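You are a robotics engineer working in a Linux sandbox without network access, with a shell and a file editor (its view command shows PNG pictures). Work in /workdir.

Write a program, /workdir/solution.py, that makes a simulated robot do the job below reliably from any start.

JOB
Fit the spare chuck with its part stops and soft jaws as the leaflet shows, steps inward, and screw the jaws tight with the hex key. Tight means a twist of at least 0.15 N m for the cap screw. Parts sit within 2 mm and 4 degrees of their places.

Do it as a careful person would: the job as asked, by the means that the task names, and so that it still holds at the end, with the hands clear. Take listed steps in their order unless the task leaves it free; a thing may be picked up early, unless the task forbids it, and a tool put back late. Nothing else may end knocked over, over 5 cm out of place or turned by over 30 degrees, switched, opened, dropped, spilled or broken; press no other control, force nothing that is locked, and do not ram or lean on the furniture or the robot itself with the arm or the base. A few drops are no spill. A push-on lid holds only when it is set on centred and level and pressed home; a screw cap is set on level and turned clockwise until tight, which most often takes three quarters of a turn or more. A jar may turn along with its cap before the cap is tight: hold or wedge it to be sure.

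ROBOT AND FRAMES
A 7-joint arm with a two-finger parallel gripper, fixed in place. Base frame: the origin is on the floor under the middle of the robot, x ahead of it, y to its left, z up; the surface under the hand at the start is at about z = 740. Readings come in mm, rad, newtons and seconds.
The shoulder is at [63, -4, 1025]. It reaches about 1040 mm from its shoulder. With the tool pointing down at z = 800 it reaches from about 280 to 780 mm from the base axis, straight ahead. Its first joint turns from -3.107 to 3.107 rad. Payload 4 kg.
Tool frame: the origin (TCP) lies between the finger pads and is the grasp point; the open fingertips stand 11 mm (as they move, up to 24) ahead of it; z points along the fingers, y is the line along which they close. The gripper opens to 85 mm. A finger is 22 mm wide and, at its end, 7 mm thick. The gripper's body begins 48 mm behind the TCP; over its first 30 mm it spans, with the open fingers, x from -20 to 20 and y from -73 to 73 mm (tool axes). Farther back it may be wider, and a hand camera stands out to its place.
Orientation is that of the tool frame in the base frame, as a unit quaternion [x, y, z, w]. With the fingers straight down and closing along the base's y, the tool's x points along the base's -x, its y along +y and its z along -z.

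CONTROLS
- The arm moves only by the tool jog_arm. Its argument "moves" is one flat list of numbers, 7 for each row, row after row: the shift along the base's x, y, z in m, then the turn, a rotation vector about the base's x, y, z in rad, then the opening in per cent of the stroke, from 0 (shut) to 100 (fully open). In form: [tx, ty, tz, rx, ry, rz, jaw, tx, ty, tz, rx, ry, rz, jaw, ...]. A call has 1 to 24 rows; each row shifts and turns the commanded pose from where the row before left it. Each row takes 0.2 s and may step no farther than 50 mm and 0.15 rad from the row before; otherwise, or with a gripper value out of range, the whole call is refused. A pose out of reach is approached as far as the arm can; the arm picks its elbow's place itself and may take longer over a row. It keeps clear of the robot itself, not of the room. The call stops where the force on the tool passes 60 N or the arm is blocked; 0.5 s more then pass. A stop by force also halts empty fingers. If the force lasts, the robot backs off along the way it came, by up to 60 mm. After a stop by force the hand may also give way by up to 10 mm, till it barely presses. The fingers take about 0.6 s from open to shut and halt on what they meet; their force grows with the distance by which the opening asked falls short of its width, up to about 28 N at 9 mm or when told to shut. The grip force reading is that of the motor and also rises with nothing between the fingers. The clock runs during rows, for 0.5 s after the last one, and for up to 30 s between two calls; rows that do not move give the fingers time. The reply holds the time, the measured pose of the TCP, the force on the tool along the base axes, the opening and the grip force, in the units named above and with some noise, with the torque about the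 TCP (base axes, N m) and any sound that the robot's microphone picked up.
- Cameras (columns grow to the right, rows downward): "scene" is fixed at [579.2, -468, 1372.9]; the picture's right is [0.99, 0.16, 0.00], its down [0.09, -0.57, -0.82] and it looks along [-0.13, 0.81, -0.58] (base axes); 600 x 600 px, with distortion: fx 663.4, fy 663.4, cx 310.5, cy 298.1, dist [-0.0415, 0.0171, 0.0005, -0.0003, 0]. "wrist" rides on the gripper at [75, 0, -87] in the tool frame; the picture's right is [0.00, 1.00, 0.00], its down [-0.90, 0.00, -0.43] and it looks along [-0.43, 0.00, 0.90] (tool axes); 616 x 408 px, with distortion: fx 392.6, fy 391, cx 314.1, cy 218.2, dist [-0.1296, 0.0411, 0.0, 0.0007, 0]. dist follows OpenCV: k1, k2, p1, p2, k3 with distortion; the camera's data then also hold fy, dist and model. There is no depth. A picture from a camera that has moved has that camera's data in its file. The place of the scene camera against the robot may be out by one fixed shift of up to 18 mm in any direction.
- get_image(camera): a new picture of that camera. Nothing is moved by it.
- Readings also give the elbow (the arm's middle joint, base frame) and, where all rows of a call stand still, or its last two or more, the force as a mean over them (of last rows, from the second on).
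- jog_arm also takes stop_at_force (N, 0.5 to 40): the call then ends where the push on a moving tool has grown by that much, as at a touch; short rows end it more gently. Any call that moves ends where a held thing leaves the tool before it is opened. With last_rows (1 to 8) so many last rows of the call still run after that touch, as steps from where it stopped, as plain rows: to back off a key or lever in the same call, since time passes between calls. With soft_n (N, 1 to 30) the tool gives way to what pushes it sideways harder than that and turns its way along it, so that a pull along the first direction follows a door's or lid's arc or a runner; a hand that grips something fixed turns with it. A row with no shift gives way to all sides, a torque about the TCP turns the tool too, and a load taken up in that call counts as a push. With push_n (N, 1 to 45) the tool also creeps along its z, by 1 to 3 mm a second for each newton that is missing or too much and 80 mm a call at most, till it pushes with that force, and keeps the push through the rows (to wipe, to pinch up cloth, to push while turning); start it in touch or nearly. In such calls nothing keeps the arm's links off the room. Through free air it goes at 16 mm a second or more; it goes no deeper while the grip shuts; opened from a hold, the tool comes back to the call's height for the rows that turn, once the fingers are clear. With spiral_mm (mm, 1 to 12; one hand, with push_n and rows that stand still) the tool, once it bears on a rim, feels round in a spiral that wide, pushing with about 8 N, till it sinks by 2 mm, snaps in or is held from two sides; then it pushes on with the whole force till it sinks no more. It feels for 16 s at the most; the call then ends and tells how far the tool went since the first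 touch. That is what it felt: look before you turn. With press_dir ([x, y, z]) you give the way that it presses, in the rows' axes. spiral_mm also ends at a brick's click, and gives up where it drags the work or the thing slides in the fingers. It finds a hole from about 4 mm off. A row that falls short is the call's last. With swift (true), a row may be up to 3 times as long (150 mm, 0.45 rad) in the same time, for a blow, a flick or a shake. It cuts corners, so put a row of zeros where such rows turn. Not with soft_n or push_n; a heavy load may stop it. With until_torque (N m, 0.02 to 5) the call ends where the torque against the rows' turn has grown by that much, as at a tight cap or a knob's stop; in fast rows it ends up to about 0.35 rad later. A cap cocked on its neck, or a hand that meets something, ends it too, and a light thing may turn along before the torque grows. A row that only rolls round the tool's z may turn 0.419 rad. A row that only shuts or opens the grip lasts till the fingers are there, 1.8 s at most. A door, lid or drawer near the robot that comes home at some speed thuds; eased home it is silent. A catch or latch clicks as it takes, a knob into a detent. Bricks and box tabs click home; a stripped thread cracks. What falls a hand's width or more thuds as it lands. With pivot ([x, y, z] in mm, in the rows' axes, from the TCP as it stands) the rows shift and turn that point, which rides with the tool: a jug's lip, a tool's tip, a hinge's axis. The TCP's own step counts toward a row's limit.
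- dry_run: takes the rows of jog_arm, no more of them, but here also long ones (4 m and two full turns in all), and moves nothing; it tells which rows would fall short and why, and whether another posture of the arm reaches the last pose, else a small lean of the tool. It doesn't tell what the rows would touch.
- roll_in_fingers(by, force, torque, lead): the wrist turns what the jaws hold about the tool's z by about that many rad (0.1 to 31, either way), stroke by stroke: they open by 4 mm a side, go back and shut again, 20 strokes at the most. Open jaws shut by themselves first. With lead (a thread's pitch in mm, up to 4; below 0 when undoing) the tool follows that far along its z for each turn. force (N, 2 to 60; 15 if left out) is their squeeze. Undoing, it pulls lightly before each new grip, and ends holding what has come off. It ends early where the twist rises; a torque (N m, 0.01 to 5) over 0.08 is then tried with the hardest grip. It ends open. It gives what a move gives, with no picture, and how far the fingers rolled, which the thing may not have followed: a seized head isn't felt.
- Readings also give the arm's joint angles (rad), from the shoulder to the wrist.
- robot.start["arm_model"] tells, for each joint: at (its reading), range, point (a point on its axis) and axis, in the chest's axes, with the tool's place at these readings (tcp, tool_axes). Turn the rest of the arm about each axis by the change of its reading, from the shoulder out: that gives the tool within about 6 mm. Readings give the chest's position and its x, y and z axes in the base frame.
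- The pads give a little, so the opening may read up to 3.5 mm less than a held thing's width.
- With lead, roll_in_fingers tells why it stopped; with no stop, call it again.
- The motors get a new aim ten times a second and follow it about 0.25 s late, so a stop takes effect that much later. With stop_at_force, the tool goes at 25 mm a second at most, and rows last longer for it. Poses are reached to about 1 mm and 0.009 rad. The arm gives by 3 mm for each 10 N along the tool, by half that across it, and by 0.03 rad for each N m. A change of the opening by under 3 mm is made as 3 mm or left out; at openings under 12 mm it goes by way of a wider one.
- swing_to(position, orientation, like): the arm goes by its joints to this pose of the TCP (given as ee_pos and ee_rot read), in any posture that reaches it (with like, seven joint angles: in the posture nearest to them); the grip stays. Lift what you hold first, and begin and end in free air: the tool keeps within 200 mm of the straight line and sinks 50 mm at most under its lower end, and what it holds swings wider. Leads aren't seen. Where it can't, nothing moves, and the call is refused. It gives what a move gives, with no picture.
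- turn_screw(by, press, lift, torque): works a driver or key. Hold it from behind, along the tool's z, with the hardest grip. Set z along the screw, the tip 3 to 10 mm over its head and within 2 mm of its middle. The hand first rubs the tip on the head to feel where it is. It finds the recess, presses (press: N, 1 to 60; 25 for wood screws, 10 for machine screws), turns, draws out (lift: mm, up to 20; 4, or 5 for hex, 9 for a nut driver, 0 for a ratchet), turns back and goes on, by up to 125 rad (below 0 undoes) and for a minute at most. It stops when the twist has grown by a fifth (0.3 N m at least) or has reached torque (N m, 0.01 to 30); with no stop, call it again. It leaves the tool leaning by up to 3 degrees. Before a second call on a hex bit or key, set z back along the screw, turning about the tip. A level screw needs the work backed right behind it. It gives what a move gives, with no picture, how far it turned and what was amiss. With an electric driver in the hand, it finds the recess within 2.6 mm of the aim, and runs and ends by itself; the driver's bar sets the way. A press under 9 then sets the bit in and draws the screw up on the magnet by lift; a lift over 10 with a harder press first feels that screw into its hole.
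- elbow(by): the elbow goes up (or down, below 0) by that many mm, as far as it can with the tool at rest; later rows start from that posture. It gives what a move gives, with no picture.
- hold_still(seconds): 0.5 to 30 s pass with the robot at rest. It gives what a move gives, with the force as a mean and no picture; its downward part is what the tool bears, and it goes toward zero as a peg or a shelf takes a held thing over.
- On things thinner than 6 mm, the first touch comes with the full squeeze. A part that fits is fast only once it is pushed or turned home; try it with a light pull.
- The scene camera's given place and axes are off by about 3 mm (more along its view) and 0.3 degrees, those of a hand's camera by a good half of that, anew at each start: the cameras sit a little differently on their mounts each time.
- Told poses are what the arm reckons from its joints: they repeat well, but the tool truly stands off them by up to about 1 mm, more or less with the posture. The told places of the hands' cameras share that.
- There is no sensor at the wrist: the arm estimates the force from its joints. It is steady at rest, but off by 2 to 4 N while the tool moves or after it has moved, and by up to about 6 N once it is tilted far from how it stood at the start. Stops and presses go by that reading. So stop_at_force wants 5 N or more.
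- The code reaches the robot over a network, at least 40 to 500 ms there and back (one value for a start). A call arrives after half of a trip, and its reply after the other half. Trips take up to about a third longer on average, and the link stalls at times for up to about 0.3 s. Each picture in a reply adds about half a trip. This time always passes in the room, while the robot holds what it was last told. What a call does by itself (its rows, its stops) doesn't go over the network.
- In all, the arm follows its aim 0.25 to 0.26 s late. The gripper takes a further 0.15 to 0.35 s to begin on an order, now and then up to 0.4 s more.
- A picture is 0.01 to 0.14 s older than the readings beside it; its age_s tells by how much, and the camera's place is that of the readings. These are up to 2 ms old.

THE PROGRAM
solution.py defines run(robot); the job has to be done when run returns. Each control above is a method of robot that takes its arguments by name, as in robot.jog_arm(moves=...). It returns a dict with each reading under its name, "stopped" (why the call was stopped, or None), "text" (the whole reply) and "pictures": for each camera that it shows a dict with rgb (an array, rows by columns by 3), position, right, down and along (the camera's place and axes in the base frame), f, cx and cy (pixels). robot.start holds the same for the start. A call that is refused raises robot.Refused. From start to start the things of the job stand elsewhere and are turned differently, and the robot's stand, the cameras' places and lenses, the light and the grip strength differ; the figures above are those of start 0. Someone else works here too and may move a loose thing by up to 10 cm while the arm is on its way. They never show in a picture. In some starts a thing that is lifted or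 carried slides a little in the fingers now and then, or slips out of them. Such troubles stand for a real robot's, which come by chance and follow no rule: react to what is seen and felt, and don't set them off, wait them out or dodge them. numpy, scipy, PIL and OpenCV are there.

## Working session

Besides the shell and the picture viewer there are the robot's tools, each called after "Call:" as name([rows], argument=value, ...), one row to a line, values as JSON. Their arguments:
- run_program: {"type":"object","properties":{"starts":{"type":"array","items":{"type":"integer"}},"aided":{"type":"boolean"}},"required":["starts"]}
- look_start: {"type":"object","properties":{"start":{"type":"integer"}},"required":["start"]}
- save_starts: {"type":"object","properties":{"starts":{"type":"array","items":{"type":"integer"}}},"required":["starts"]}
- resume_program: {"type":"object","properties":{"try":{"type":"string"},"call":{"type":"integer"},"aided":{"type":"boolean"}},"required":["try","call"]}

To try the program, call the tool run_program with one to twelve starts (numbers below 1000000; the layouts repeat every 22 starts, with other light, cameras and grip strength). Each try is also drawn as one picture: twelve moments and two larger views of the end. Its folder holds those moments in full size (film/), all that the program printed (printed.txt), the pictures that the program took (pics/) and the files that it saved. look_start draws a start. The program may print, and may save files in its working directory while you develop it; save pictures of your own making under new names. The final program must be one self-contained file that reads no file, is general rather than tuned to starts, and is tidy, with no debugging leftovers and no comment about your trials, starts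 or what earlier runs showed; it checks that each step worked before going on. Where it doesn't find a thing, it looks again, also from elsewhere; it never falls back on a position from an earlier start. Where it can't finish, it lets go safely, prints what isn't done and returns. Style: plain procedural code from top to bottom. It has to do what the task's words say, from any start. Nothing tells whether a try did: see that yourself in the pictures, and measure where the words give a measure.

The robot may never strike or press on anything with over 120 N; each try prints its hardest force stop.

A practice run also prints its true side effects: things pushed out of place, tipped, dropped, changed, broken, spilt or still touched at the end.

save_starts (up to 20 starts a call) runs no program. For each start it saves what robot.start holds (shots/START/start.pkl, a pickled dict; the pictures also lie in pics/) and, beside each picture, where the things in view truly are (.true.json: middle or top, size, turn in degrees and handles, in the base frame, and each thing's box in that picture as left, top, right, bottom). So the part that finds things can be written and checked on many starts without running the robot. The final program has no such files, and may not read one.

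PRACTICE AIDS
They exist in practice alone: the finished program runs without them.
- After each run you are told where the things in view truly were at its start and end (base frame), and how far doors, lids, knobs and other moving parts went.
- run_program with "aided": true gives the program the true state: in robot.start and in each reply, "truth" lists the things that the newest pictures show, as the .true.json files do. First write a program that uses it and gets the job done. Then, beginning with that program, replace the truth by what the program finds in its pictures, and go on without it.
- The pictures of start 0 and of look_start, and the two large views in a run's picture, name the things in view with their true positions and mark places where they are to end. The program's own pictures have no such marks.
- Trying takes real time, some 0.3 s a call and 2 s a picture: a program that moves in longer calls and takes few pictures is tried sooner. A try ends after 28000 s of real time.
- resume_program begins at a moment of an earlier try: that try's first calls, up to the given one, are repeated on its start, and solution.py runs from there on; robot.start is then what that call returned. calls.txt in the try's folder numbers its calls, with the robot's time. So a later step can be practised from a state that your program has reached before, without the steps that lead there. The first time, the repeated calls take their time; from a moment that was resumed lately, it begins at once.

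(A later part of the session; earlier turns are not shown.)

View /workdir/tmp/a.png

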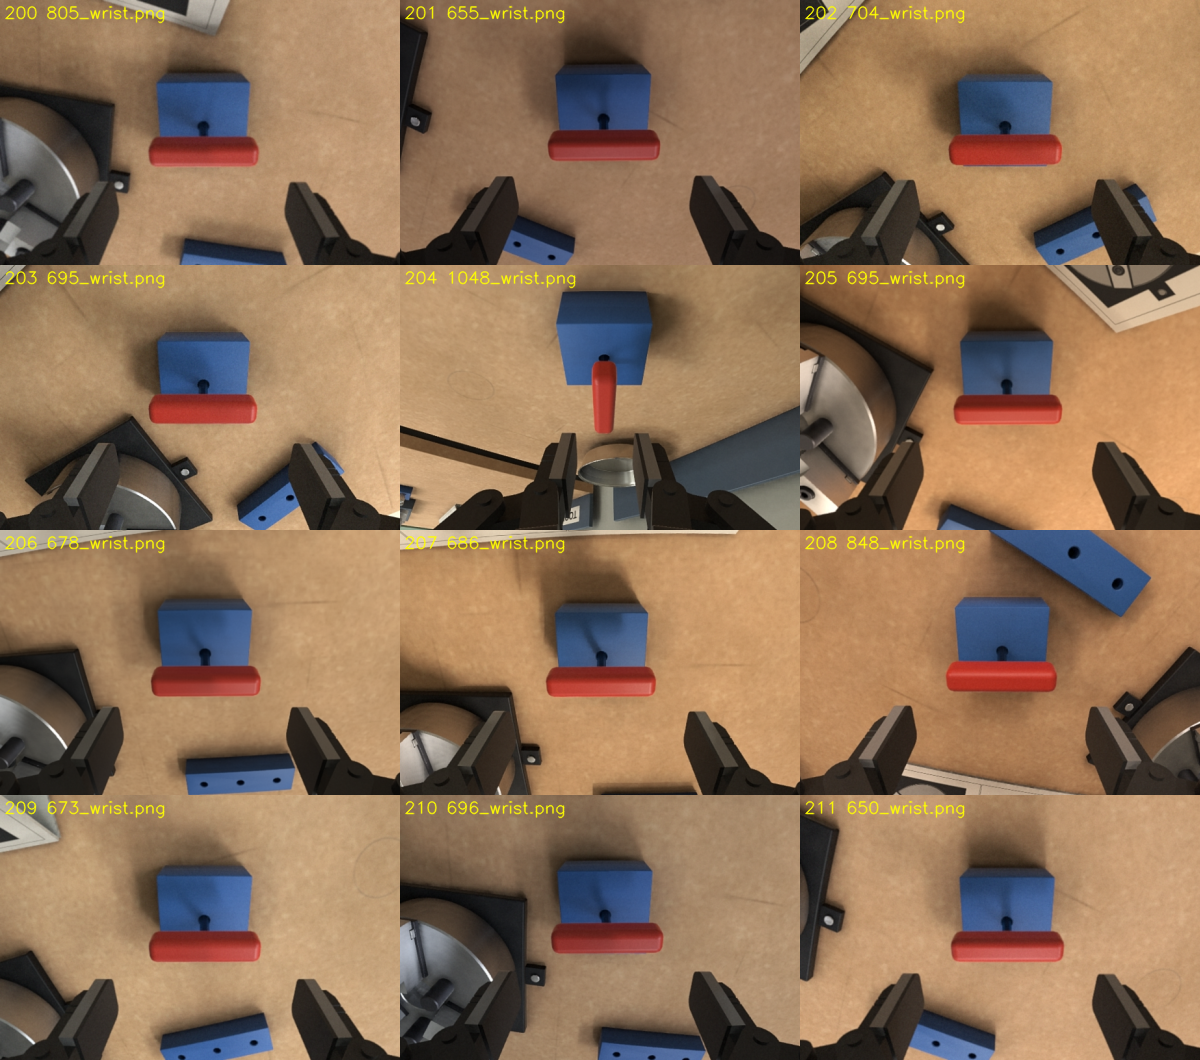

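Call:
run_program(starts=[212,213,214,215,216,217,218,219,220,221])

```text
start 212: the program ran to its end; ended at 1400 s after 624 calls; force stops 0; side effects: none; picture: runs/049_start212/film.png
truly, at the start (base frame, mm): part stop middle [509.0, 6.0, 760.0], turned -61.0 degrees; soft jaw middle [644.0, 138.0, 755.0], turned -157.0 degrees; part stop middle [774.0, 241.0, 760.0], turned 173.0 degrees; soft jaw middle [796.0, 117.0, 755.0], turned -166.0 degrees; part stop middle [533.0, 84.0, 760.0], turned 14.0 degrees; soft jaw middle [686.0, 294.0, 755.0], turned 175.0 degrees; cap screw middle [626.0, -149.0, 745.0], turned -177.0 degrees; cap screw middle [625.0, -227.0, 745.0], turned 88.0 degrees; cap screw middle [497.0, -175.0, 745.0], turned -110.0 degrees; stop block middle [570.0, 250.0, 751.0], turned -90.0 degrees
truly, at the end (base frame, mm): part stop middle [677.0, -30.0, 808.0], turned 28.0 degrees; soft jaw middle [634.0, 46.0, 822.0], turned 120.0 degrees; part stop middle [678.0, 30.0, 808.0], turned 159.0 degrees; soft jaw middle [633.0, -46.0, 822.0], turned -120.0 degrees; part stop middle [625.0, 0.0, 808.0], turned -151.0 degrees; soft jaw middle [713.0, -1.0, 822.0], turned 0.0 degrees; cap screw middle [634.0, -45.0, 818.0], turned -149.0 degrees; cap screw middle [634.0, 45.0, 818.0], turned 81.0 degrees; cap screw middle [712.0, 0.0, 818.0], turned 60.0 degrees; hex key middle [715.0, -175.0, 793.0], turned -83.0 degrees; screw block middle [570.0, -250.0, 753.0], turned -90.0 degrees; stop block middle [570.0, 250.0, 751.0], turned -90.0 degrees; key block middle [715.0, -175.0, 763.0], turned -83.0 degrees
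trouble: the jaw is not where it was
a screw is tight, at 0.78 N m
a screw is tight, at 0.84 N m
a screw is tight, at 0.60 N m
done

start 213: the program ran to its end; ended at 1288 s after 674 calls; force stops 0; side effects: none; picture: runs/049_start213/film.png
truly, at the start (base frame, mm): part stop middle [282.0, 744.0, 760.0], turned -21.0 degrees; soft jaw middle [-19.0, 591.0, 755.0], turned 104.0 degrees; part stop middle [149.0, 615.0, 760.0], turned 100.0 degrees; soft jaw middle [310.0, 437.0, 755.0], turned -105.0 degrees; part stop middle [144.0, 569.0, 760.0], turned 114.0 degrees; soft jaw middle [22.0, 710.0, 755.0], turned 109.0 degrees; cap screw middle [382.0, 473.0, 745.0], turned -89.0 degrees; cap screw middle [477.0, 465.0, 745.0], turned -130.0 degrees; cap screw middle [310.0, 511.0, 745.0], turned -124.0 degrees; stop block middle [50.0, 520.0, 751.0], turned 0.0 degrees
truly, at the end (base frame, mm): part stop middle [330.0, 628.0, 808.0], turned 24.0 degrees; soft jaw middle [254.0, 584.0, 822.0], turned -150.0 degrees; part stop middle [270.0, 627.0, 808.0], turned 70.0 degrees; soft jaw middle [346.0, 584.0, 822.0], turned -30.0 degrees; part stop middle [300.0, 575.0, 808.0], turned -170.0 degrees; soft jaw middle [300.0, 663.0, 822.0], turned 90.0 degrees; cap screw middle [345.0, 584.0, 818.0], turned -141.0 degrees; cap screw middle [255.0, 584.0, 818.0], turned -107.0 degrees; cap screw middle [300.0, 662.0, 818.0], turned 162.0 degrees; stop block middle [50.0, 520.0, 751.0], turned 0.0 degrees; hex key middle [500.0, 628.0, 793.0], turned -4.0 degrees; screw block middle [550.0, 520.0, 753.0], turned 0.0 degrees; key block middle [500.0, 628.0, 763.0], turned -3.0 degrees
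a screw is tight, at 0.74 N m
a screw is tight, at 1.04 N m
a screw is tight, at 0.77 N m
done

start 214: the program ran to its end; ended at 1998 s after 889 calls; force stops 0; side effects: none; picture: runs/049_start214/film.png
truly, at the start (base frame, mm): part stop middle [679.0, 260.0, 760.0], turned 154.0 degrees; soft jaw middle [501.0, 198.0, 755.0], turned 31.0 degrees; part stop middle [707.0, 421.0, 760.0], turned -179.0 degrees; soft jaw middle [495.0, 283.0, 755.0], turned -38.0 degrees; part stop middle [640.0, 232.0, 760.0], turned 10.0 degrees; soft jaw middle [569.0, 130.0, 755.0], turned 166.0 degrees; cap screw middle [508.0, -97.0, 745.0], turned -118.0 degrees; cap screw middle [508.0, -388.0, 745.0], turned 117.0 degrees; cap screw middle [645.0, -200.0, 745.0], turned 46.0 degrees; screw block middle [570.0, -250.0, 753.0], turned -90.0 degrees; hex key middle [768.0, -162.0, 793.0], turned -93.0 degrees
truly, at the end (base frame, mm): part stop middle [625.0, 0.0, 808.0], turned -114.0 degrees; soft jaw middle [634.0, 46.0, 822.0], turned 120.0 degrees; part stop middle [677.0, 30.0, 808.0], turned 119.0 degrees; soft jaw middle [713.0, 0.0, 822.0], turned 0.0 degrees; part stop middle [677.0, -31.0, 808.0], turned 6.0 degrees; soft jaw middle [633.0, -46.0, 822.0], turned -120.0 degrees; cap screw middle [712.0, 0.0, 818.0], turned -157.0 degrees; cap screw middle [634.0, -45.0, 818.0], turned -146.0 degrees; cap screw middle [634.0, 45.0, 818.0], turned 90.0 degrees; screw block middle [568.0, -250.0, 753.0], turned -92.0 degrees; stop block middle [570.0, 250.0, 751.0], turned -90.0 degrees; hex key middle [770.0, -162.0, 793.0], turned -93.0 degrees; key block middle [770.0, -162.0, 763.0], turned -92.0 degrees
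trouble: the stop slipped
trouble: the stop slipped
trouble: the jaw slipped
trouble: the jaw slipped
trouble: the key has shifted in the fingers
a screw is tight, at 0.72 N m
a screw is tight, at 0.69 N m
trouble: the key has shifted in the fingers
a screw is tight, at 0.79 N m
done

start 215: the program ran to its end; ended at 1334 s after 647 calls; force stops 0; side effects: none; picture: runs/049_start215/film.png
truly, at the start (base frame, mm): part stop middle [378.0, 576.0, 760.0], turned -171.0 degrees; soft jaw middle [309.0, 563.0, 755.0], turned -119.0 degrees; part stop middle [257.0, 440.0, 760.0], turned -81.0 degrees; soft jaw middle [490.0, 572.0, 755.0], turned -146.0 degrees; part stop middle [522.0, 403.0, 772.0], turned -15.0 degrees; soft jaw middle [273.0, 347.0, 755.0], turned -3.0 degrees; cap screw middle [638.0, 200.0, 745.0], turned 34.0 degrees; cap screw middle [453.0, 308.0, 745.0], turned -96.0 degrees; cap screw middle [724.0, 87.0, 745.0], turned -178.0 degrees; screw block middle [544.0, 191.0, 753.0], turned -45.0 degrees; hex key middle [664.0, 336.0, 793.0], turned -18.0 degrees; key block middle [664.0, 336.0, 763.0], turned -18.0 degrees
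truly, at the end (base frame, mm): part stop middle [407.0, 407.0, 808.0], turned -96.0 degrees; soft jaw middle [380.0, 445.0, 822.0], turned 165.0 degrees; part stop middle [422.0, 465.0, 808.0], turned -111.0 degrees; soft jaw middle [445.0, 380.0, 822.0], turned -75.0 degrees; part stop middle [465.0, 422.0, 808.0], turned -15.0 degrees; soft jaw middle [468.0, 469.0, 822.0], turned 46.0 degrees; cap screw middle [468.0, 468.0, 818.0], turned 115.0 degrees; cap screw middle [445.0, 381.0, 818.0], turned 172.0 degrees; cap screw middle [381.0, 445.0, 818.0], turned 175.0 degrees; screw block middle [544.0, 191.0, 753.0], turned -45.0 degrees; stop block middle [191.0, 545.0, 751.0], turned -45.0 degrees; hex key middle [664.0, 336.0, 793.0], turned -18.0 degrees; key block middle [664.0, 336.0, 763.0], turned -18.0 degrees
a screw is tight, at 0.81 N m
a screw is tight, at 0.74 N m
a screw is tight, at 1.01 N m
done

start 216: the program ran to its end; ended at 1491 s after 686 calls; force stops 0; side effects: none; picture: runs/049_start216/film.png
truly, at the start (base frame, mm): part stop middle [829.0, 400.0, 760.0], turned -42.0 degrees; soft jaw middle [675.0, 352.0, 755.0], turned 150.0 degrees; part stop middle [756.0, 422.0, 760.0], turned -121.0 degrees; soft jaw middle [502.0, 352.0, 755.0], turned 62.0 degrees; part stop middle [472.0, 497.0, 760.0], turned 168.0 degrees; soft jaw middle [516.0, 207.0, 755.0], turned 144.0 degrees; cap screw middle [724.0, -33.0, 745.0], turned -91.0 degrees; cap screw middle [647.0, -18.0, 745.0], turned 27.0 degrees; cap screw middle [504.0, -133.0, 745.0], turned -18.0 degrees; stop block middle [570.0, 400.0, 751.0], turned -90.0 degrees
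truly, at the end (base frame, mm): part stop middle [625.0, 150.0, 808.0], turned 19.0 degrees; soft jaw middle [634.0, 195.0, 822.0], turned 120.0 degrees; part stop middle [678.0, 180.0, 808.0], turned -152.0 degrees; soft jaw middle [713.0, 150.0, 822.0], turned 0.0 degrees; part stop middle [678.0, 119.0, 808.0], turned 124.0 degrees; soft jaw middle [634.0, 104.0, 822.0], turned -120.0 degrees; cap screw middle [634.0, 105.0, 818.0], turned 137.0 degrees; cap screw middle [712.0, 150.0, 818.0], turned -29.0 degrees; cap screw middle [634.0, 195.0, 818.0], turned 113.0 degrees; screw block middle [570.0, -100.0, 753.0], turned -90.0 degrees; hex key middle [703.0, -159.0, 793.0], turned -57.0 degrees; stop block middle [570.0, 400.0, 751.0], turned -90.0 degrees; key block middle [704.0, -159.0, 763.0], turned -58.0 degrees
trouble: the screw slipped
a screw is tight, at 0.88 N m
a screw is tight, at 0.60 N m
a screw is tight, at 0.67 N m
done

start 217: the program ran to its end; ended at 1165 s after 601 calls; force stops 0; side effects: none; picture: runs/049_start217/film.png
truly, at the start (base frame, mm): part stop middle [656.0, 321.0, 760.0], turned -149.0 degrees; soft jaw middle [546.0, 237.0, 755.0], turned -142.0 degrees; part stop middle [517.0, 147.0, 760.0], turned -166.0 degrees; soft jaw middle [686.0, 267.0, 755.0], turned -161.0 degrees; part stop middle [661.0, 413.0, 760.0], turned 76.0 degrees; soft jaw middle [710.0, 454.0, 755.0], turned -69.0 degrees; cap screw middle [510.0, -4.0, 745.0], turned 123.0 degrees; cap screw middle [530.0, 66.0, 745.0], turned -146.0 degrees; cap screw middle [658.0, -228.0, 745.0], turned -180.0 degrees; stop block middle [570.0, 350.0, 751.0], turned -90.0 degrees
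truly, at the end (base frame, mm): part stop middle [625.0, 100.0, 808.0], turned 134.0 degrees; soft jaw middle [634.0, 146.0, 822.0], turned 120.0 degrees; part stop middle [678.0, 130.0, 808.0], turned 178.0 degrees; soft jaw middle [633.0, 54.0, 822.0], turned -120.0 degrees; part stop middle [678.0, 70.0, 808.0], turned 18.0 degrees; soft jaw middle [713.0, 100.0, 822.0], turned 0.0 degrees; cap screw middle [634.0, 145.0, 818.0], turned 83.0 degrees; cap screw middle [712.0, 100.0, 818.0], turned -146.0 degrees; cap screw middle [634.0, 55.0, 818.0], turned 131.0 degrees; hex key middle [702.0, -121.0, 793.0], turned -110.0 degrees; screw block middle [570.0, -150.0, 753.0], turned -90.0 degrees; key block middle [703.0, -121.0, 763.0], turned -110.0 degrees; stop block middle [570.0, 350.0, 751.0], turned -90.0 degrees; leaflet middle [877.0, 207.0, 873.0], turned -88.0 degrees
a screw is tight, at 0.74 N m
a screw is tight, at 0.83 N m
a screw is tight, at 0.68 N m
done

start 218: the program ran to its end; ended at 1461 s after 647 calls; force stops 0; side effects: none; picture: runs/049_start218/film.png
truly, at the start (base frame, mm): part stop middle [528.0, 172.0, 760.0], turned -20.0 degrees; soft jaw middle [701.0, 321.0, 755.0], turned 6.0 degrees; part stop middle [626.0, 336.0, 760.0], turned 37.0 degrees; soft jaw middle [672.0, 538.0, 755.0], turned 117.0 degrees; part stop middle [468.0, 385.0, 760.0], turned 147.0 degrees; soft jaw middle [556.0, 518.0, 755.0], turned -20.0 degrees; cap screw middle [484.0, 63.0, 745.0], turned 180.0 degrees; cap screw middle [612.0, 6.0, 745.0], turned -98.0 degrees; cap screw middle [599.0, -204.0, 745.0], turned 148.0 degrees; screw block middle [570.0, -100.0, 753.0], turned -90.0 degrees; hex key middle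 [704.0, -64.0, 793.0], turned -59.0 degrees; key block middle [704.0, -64.0, 763.0], turned -59.0 degrees
truly, at the end (base frame, mm): part stop middle [678.0, 180.0, 808.0], turned -37.0 degrees; soft jaw middle [713.0, 150.0, 822.0], turned 0.0 degrees; part stop middle [625.0, 150.0, 808.0], turned 110.0 degrees; soft jaw middle [634.0, 196.0, 822.0], turned 119.0 degrees; part stop middle [678.0, 119.0, 808.0], turned 29.0 degrees; soft jaw middle [634.0, 104.0, 822.0], turned -120.0 degrees; cap screw middle [712.0, 150.0, 818.0], turned -97.0 degrees; cap screw middle [634.0, 105.0, 818.0], turned -174.0 degrees; cap screw middle [634.0, 195.0, 818.0], turned 103.0 degrees; hex key middle [704.0, -63.0, 793.0], turned -60.0 degrees; screw block middle [570.0, -100.0, 753.0], turned -90.0 degrees; key block middle [704.0, -64.0, 763.0], turned -59.0 degrees; stop block middle [570.0, 400.0, 751.0], turned -90.0 degrees
trouble: the jaw is not where it was
a screw is tight, at 0.83 N m
a screw is tight, at 0.76 N m
a screw is tight, at 0.83 N m
done

start 219: the program ran to its end; ended at 1966 s after 978 calls; force stops 0; side effects: none; picture: runs/049_start219/film.png
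truly, at the start (base frame, mm): part stop middle [524.0, 109.0, 760.0], turned -142.0 degrees; soft jaw middle [494.0, 198.0, 755.0], turned -15.0 degrees; part stop middle [646.0, 272.0, 760.0], turned 172.0 degrees; soft jaw middle [772.0, 196.0, 755.0], turned 179.0 degrees; part stop middle [469.0, 367.0, 760.0], turned 106.0 degrees; soft jaw middle [756.0, 459.0, 755.0], turned -174.0 degrees; cap screw middle [551.0, -48.0, 745.0], turned -50.0 degrees; cap screw middle [673.0, -300.0, 745.0], turned 168.0 degrees; cap screw middle [481.0, 89.0, 745.0], turned 136.0 degrees; stop block middle [570.0, 300.0, 751.0], turned -90.0 degrees
truly, at the end (base frame, mm): part stop middle [678.0, 19.0, 808.0], turned 143.0 degrees; soft jaw middle [713.0, 50.0, 822.0], turned 0.0 degrees; part stop middle [625.0, 50.0, 808.0], turned -67.0 degrees; soft jaw middle [634.0, 4.0, 822.0], turned -120.0 degrees; part stop middle [678.0, 80.0, 808.0], turned -42.0 degrees; soft jaw middle [634.0, 96.0, 822.0], turned 120.0 degrees; cap screw middle [634.0, 5.0, 818.0], turned 172.0 degrees; cap screw middle [634.0, 95.0, 818.0], turned 130.0 degrees; cap screw middle [712.0, 50.0, 818.0], turned -177.0 degrees; screw block middle [569.0, -201.0, 753.0], turned -91.0 degrees; stop block middle [570.0, 300.0, 751.0], turned -90.0 degrees; hex key middle [782.0, -152.0, 793.0], turned -90.0 degrees; key block middle [782.0, -152.0, 763.0], turned -89.0 degrees
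trouble: the jaw slipped
trouble: the jaw does not go in
trouble: the key has shifted in the fingers
a screw is tight, at 1.16 N m
trouble: the key has shifted in the fingers
a screw is tight, at 0.94 N m
trouble: the key has shifted in the fingers
a screw is tight, at 0.81 N m
done

start 220: the program ran to its end; ended at 1455 s after 733 calls; force stops 0; side effects: none; picture: runs/049_start220/film.png
truly, at the start (base frame, mm): part stop middle [428.0, 301.0, 760.0], turned -2.0 degrees; soft jaw middle [418.0, 507.0, 755.0], turned -5.0 degrees; part stop middle [461.0, 181.0, 760.0], turned 134.0 degrees; soft jaw middle [305.0, 325.0, 755.0], turned 65.0 degrees; part stop middle [488.0, 407.0, 760.0], turned 87.0 degrees; soft jaw middle [622.0, 421.0, 755.0], turned 132.0 degrees; cap screw middle [572.0, 44.0, 745.0], turned -33.0 degrees; cap screw middle [720.0, 164.0, 745.0], turned 86.0 degrees; cap screw middle [489.0, 213.0, 745.0], turned -165.0 degrees; hex key middle [782.0, 270.0, 793.0], turned -33.0 degrees; stop block middle [332.0, 403.0, 751.0], turned -45.0 degrees; screw block middle [686.0, 50.0, 753.0], turned -45.0 degrees; key block middle [782.0, 270.0, 763.0], turned -33.0 degrees
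truly, at the end (base frame, mm): part stop middle [607.0, 281.0, 808.0], turned -137.0 degrees; soft jaw middle [610.0, 327.0, 822.0], turned 45.0 degrees; part stop middle [548.0, 265.0, 808.0], turned -120.0 degrees; soft jaw middle [522.0, 304.0, 822.0], turned 165.0 degrees; part stop middle [564.0, 324.0, 808.0], turned 5.0 degrees; soft jaw middle [587.0, 239.0, 822.0], turned -75.0 degrees; cap screw middle [609.0, 327.0, 818.0], turned 90.0 degrees; cap screw middle [522.0, 303.0, 818.0], turned -117.0 degrees; cap screw middle [586.0, 240.0, 818.0], turned -126.0 degrees; stop block middle [332.0, 403.0, 751.0], turned -45.0 degrees; screw block middle [686.0, 50.0, 753.0], turned -45.0 degrees; hex key middle [782.0, 269.0, 793.0], turned -33.0 degrees; key block middle [782.0, 270.0, 763.0], turned -33.0 degrees
trouble: the jaw is not where it was
a screw is tight, at 0.65 N m
trouble: the key has shifted in the fingers
a screw is tight, at 0.74 N m
a screw is tight, at 0.75 N m
done

start 221: the program ran to its end; ended at 1512 s after 760 calls; force stops 0; side effects: none; picture: runs/049_start221/film.png
truly, at the start (base frame, mm): part stop middle [449.0, 71.0, 760.0], turned 45.0 degrees; soft jaw middle [605.0, 267.0, 755.0], turned 123.0 degrees; part stop middle [528.0, 433.0, 760.0], turned -66.0 degrees; soft jaw middle [389.0, 360.0, 755.0], turned 54.0 degrees; part stop middle [509.0, 380.0, 760.0], turned 175.0 degrees; soft jaw middle [528.0, 5.0, 755.0], turned 171.0 degrees; cap screw middle [590.0, -39.0, 745.0], turned 166.0 degrees; cap screw middle [643.0, -83.0, 745.0], turned -72.0 degrees; cap screw middle [722.0, -142.0, 745.0], turned -10.0 degrees; stop block middle [474.0, 191.0, 751.0], turned -45.0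 degrees
truly, at the end (base frame, mm): part stop middle [690.0, 53.0, 808.0], turned 135.0 degrees; soft jaw middle [751.0, 115.0, 822.0], turned 45.0 degrees; part stop middle [705.0, 112.0, 808.0], turned -179.0 degrees; soft jaw middle [728.0, 27.0, 822.0], turned -74.0 degrees; part stop middle [748.0, 69.0, 808.0], turned 174.0 degrees; soft jaw middle [663.0, 91.0, 822.0], turned 165.0 degrees; cap screw middle [751.0, 115.0, 818.0], turned 70.0 degrees; cap screw middle [728.0, 28.0, 818.0], turned -160.0 degrees; cap screw middle [664.0, 91.0, 818.0], turned -169.0 degrees; stop block middle [474.0, 191.0, 751.0], turned -45.0 degrees
a screw is tight, at 0.90 N m
a screw is tight, at 0.93 N m
trouble: the key has shifted in the fingers
a screw is tight, at 0.81 N m
done
```

```bash
cd /workdir; python - <<'E'
import glob,cv2,numpy as np,json
ims=[]
def lab(im,s): cv2.putText(im,s,(4,18),0,0.55,(0,255,255),1,cv2.LINE_AA); return im
for d in sorted(glob.glob('runs/049_start*')):
    fs=sorted(glob.glob(d+'/pics/*_wrist.png'),key=lambda f:int(f.split('/')[-1].split('_')[0]))
    k=-5 if d[-3:] in ('213','214','219','220','221') else -3
    ims.append(lab(cv2.resize(cv2.imread(fs[-1]),None,fx=0.5,fy=0.5,interpolation=cv2.INTER_AREA),d[-3:]+' last'))
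    ims.append(lab(cv2.resize(cv2.imread(fs[k-2]),None,fx=0.5,fy=0.5,interpolation=cv2.INTER_AREA),d[-3:]))
cv2.imwrite('tmp/a.png',np.vstack([np.hstack(ims[i:i+4]) for i in range(0,20,4)]))
E
cmp solution.py runs/049_start221/solution.py && cmp solution.py runs/048_start200/solution.py && echo same; cat runs/04[89]_*/printed.txt | grep -E "trouble|given|not done" | sort | uniq -c | sort -rn; grep -lE "slipped" runs/04[89]_*/printed.txt | wc -l;  grep -lE "slipped|shifted" runs/04[89]_*/printed.txt | wc -l; grep -lE "trouble" runs/04[89]_*/printed.txt | wc -l; cat runs/04[89]_*/printed.txt | grep tight | awk '{print $6}' | sort -n | sed -n '1p;$p'; cat runs/04[89]_*/printed.txt | grep -c tight
```

```text
same
     12 trouble: the key has shifted in the fingers
      6 trouble: the jaw slipped
      4 trouble: the jaw is not where it was
      3 trouble: the stop slipped
      2 trouble: the screw slipped
      2 trouble: the fingers met something
      1 trouble: the stop is not where it was
      1 trouble: the screw was not caught
      1 trouble: the jaw does not go in
6
9
13
0.50
1.16
66
```

View /workdir/tmp/a.png

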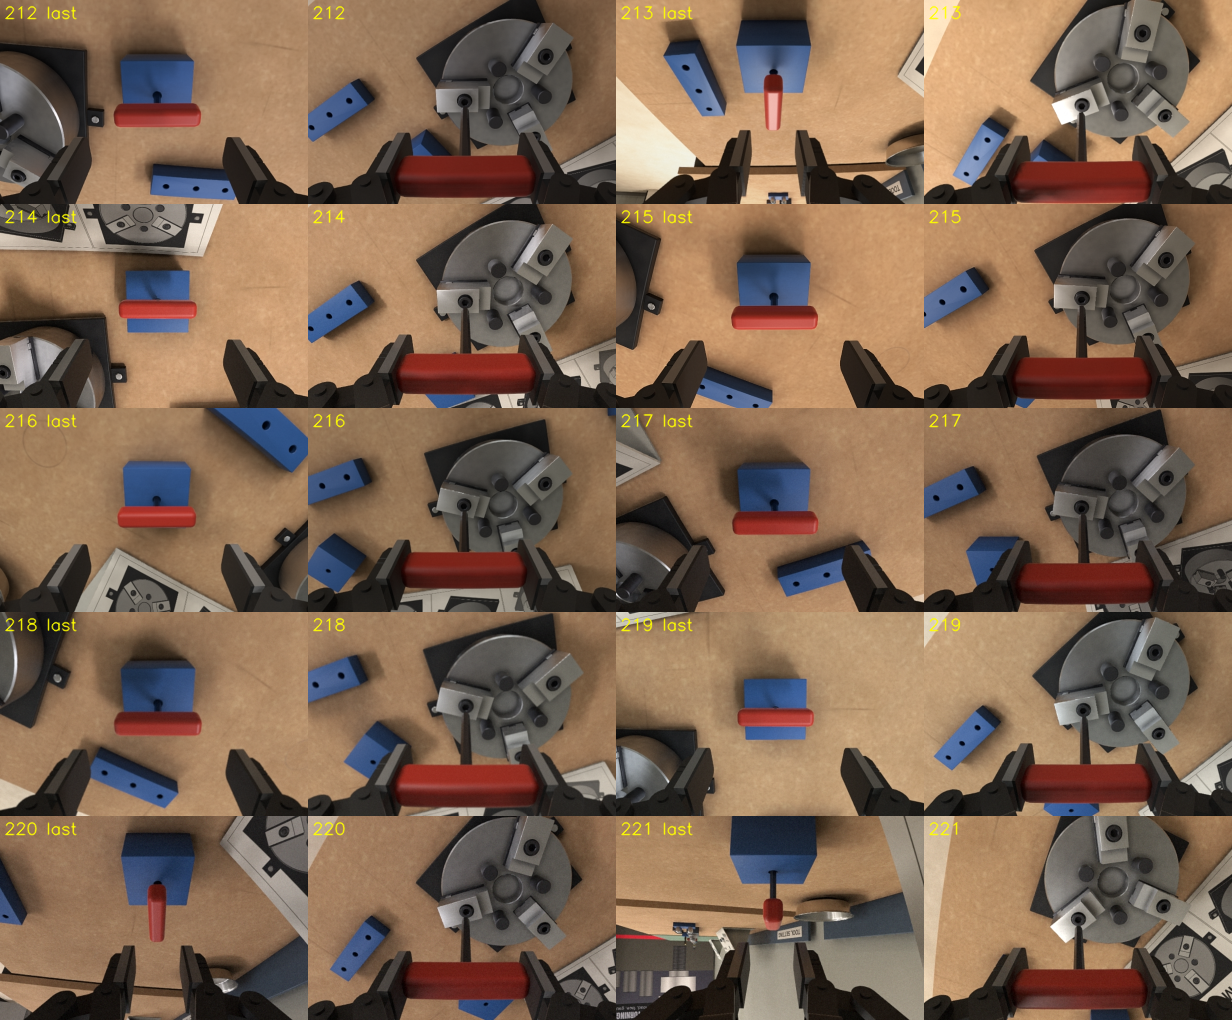

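View /workdir/runs/049_start221/film.png

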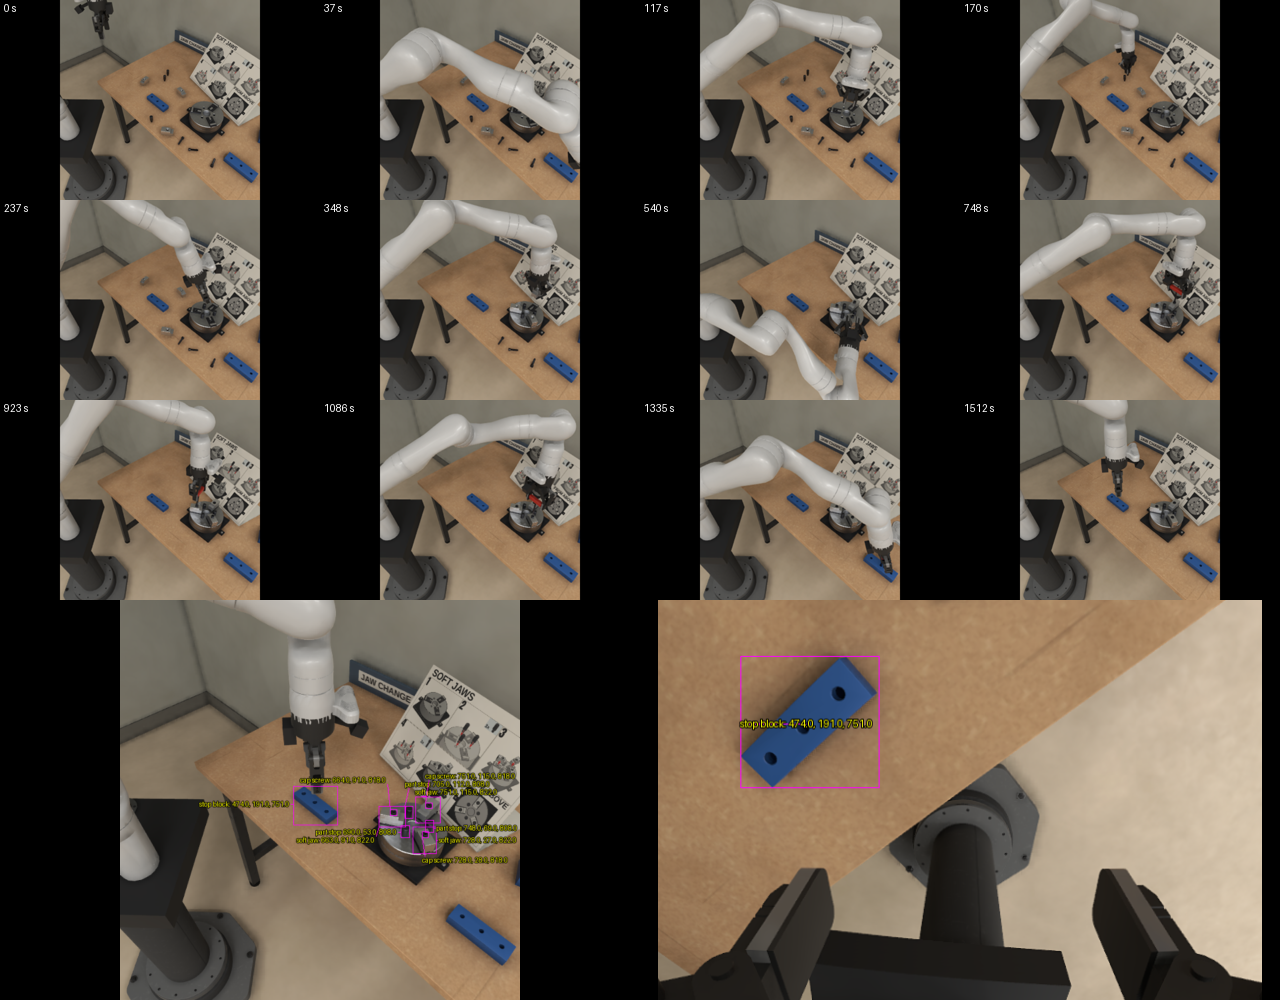

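```bash
cd /workdir; cmp solution.py runs/049_start221/solution.py && echo "same as tested"; grep -nE "^(import|from) " solution.py; grep -niE "trial|earlier run|start [0-9]|debug|truth|pickle|open\(|imread|imwrite|TODO" solution.py; grep -n "print(" solution.py; awk 'length>120' solution.py | wc -l; grep -c "" solution.py; grep -l "met something" runs/04[89]_*/printed.txt
```

```text
same as tested
6:from functools import lru_cache
7:from itertools import product
9:import cv2
10:import numpy as np
11:from scipy.optimize import linear_sum_assignment
12:from scipy.spatial.transform import Rotation
1740:            print(f'trouble: {trouble}')
1842:            print(f'a screw is tight, at {twist:.2f} N m')
1933:        print(f'given up: {trouble}')
1959:    print('not done: ' + ', '.join(undone(job)) if undone(job) else 'done')
0
1959
runs/048_start208/printed.txt
runs/048_start210/printed.txt
```

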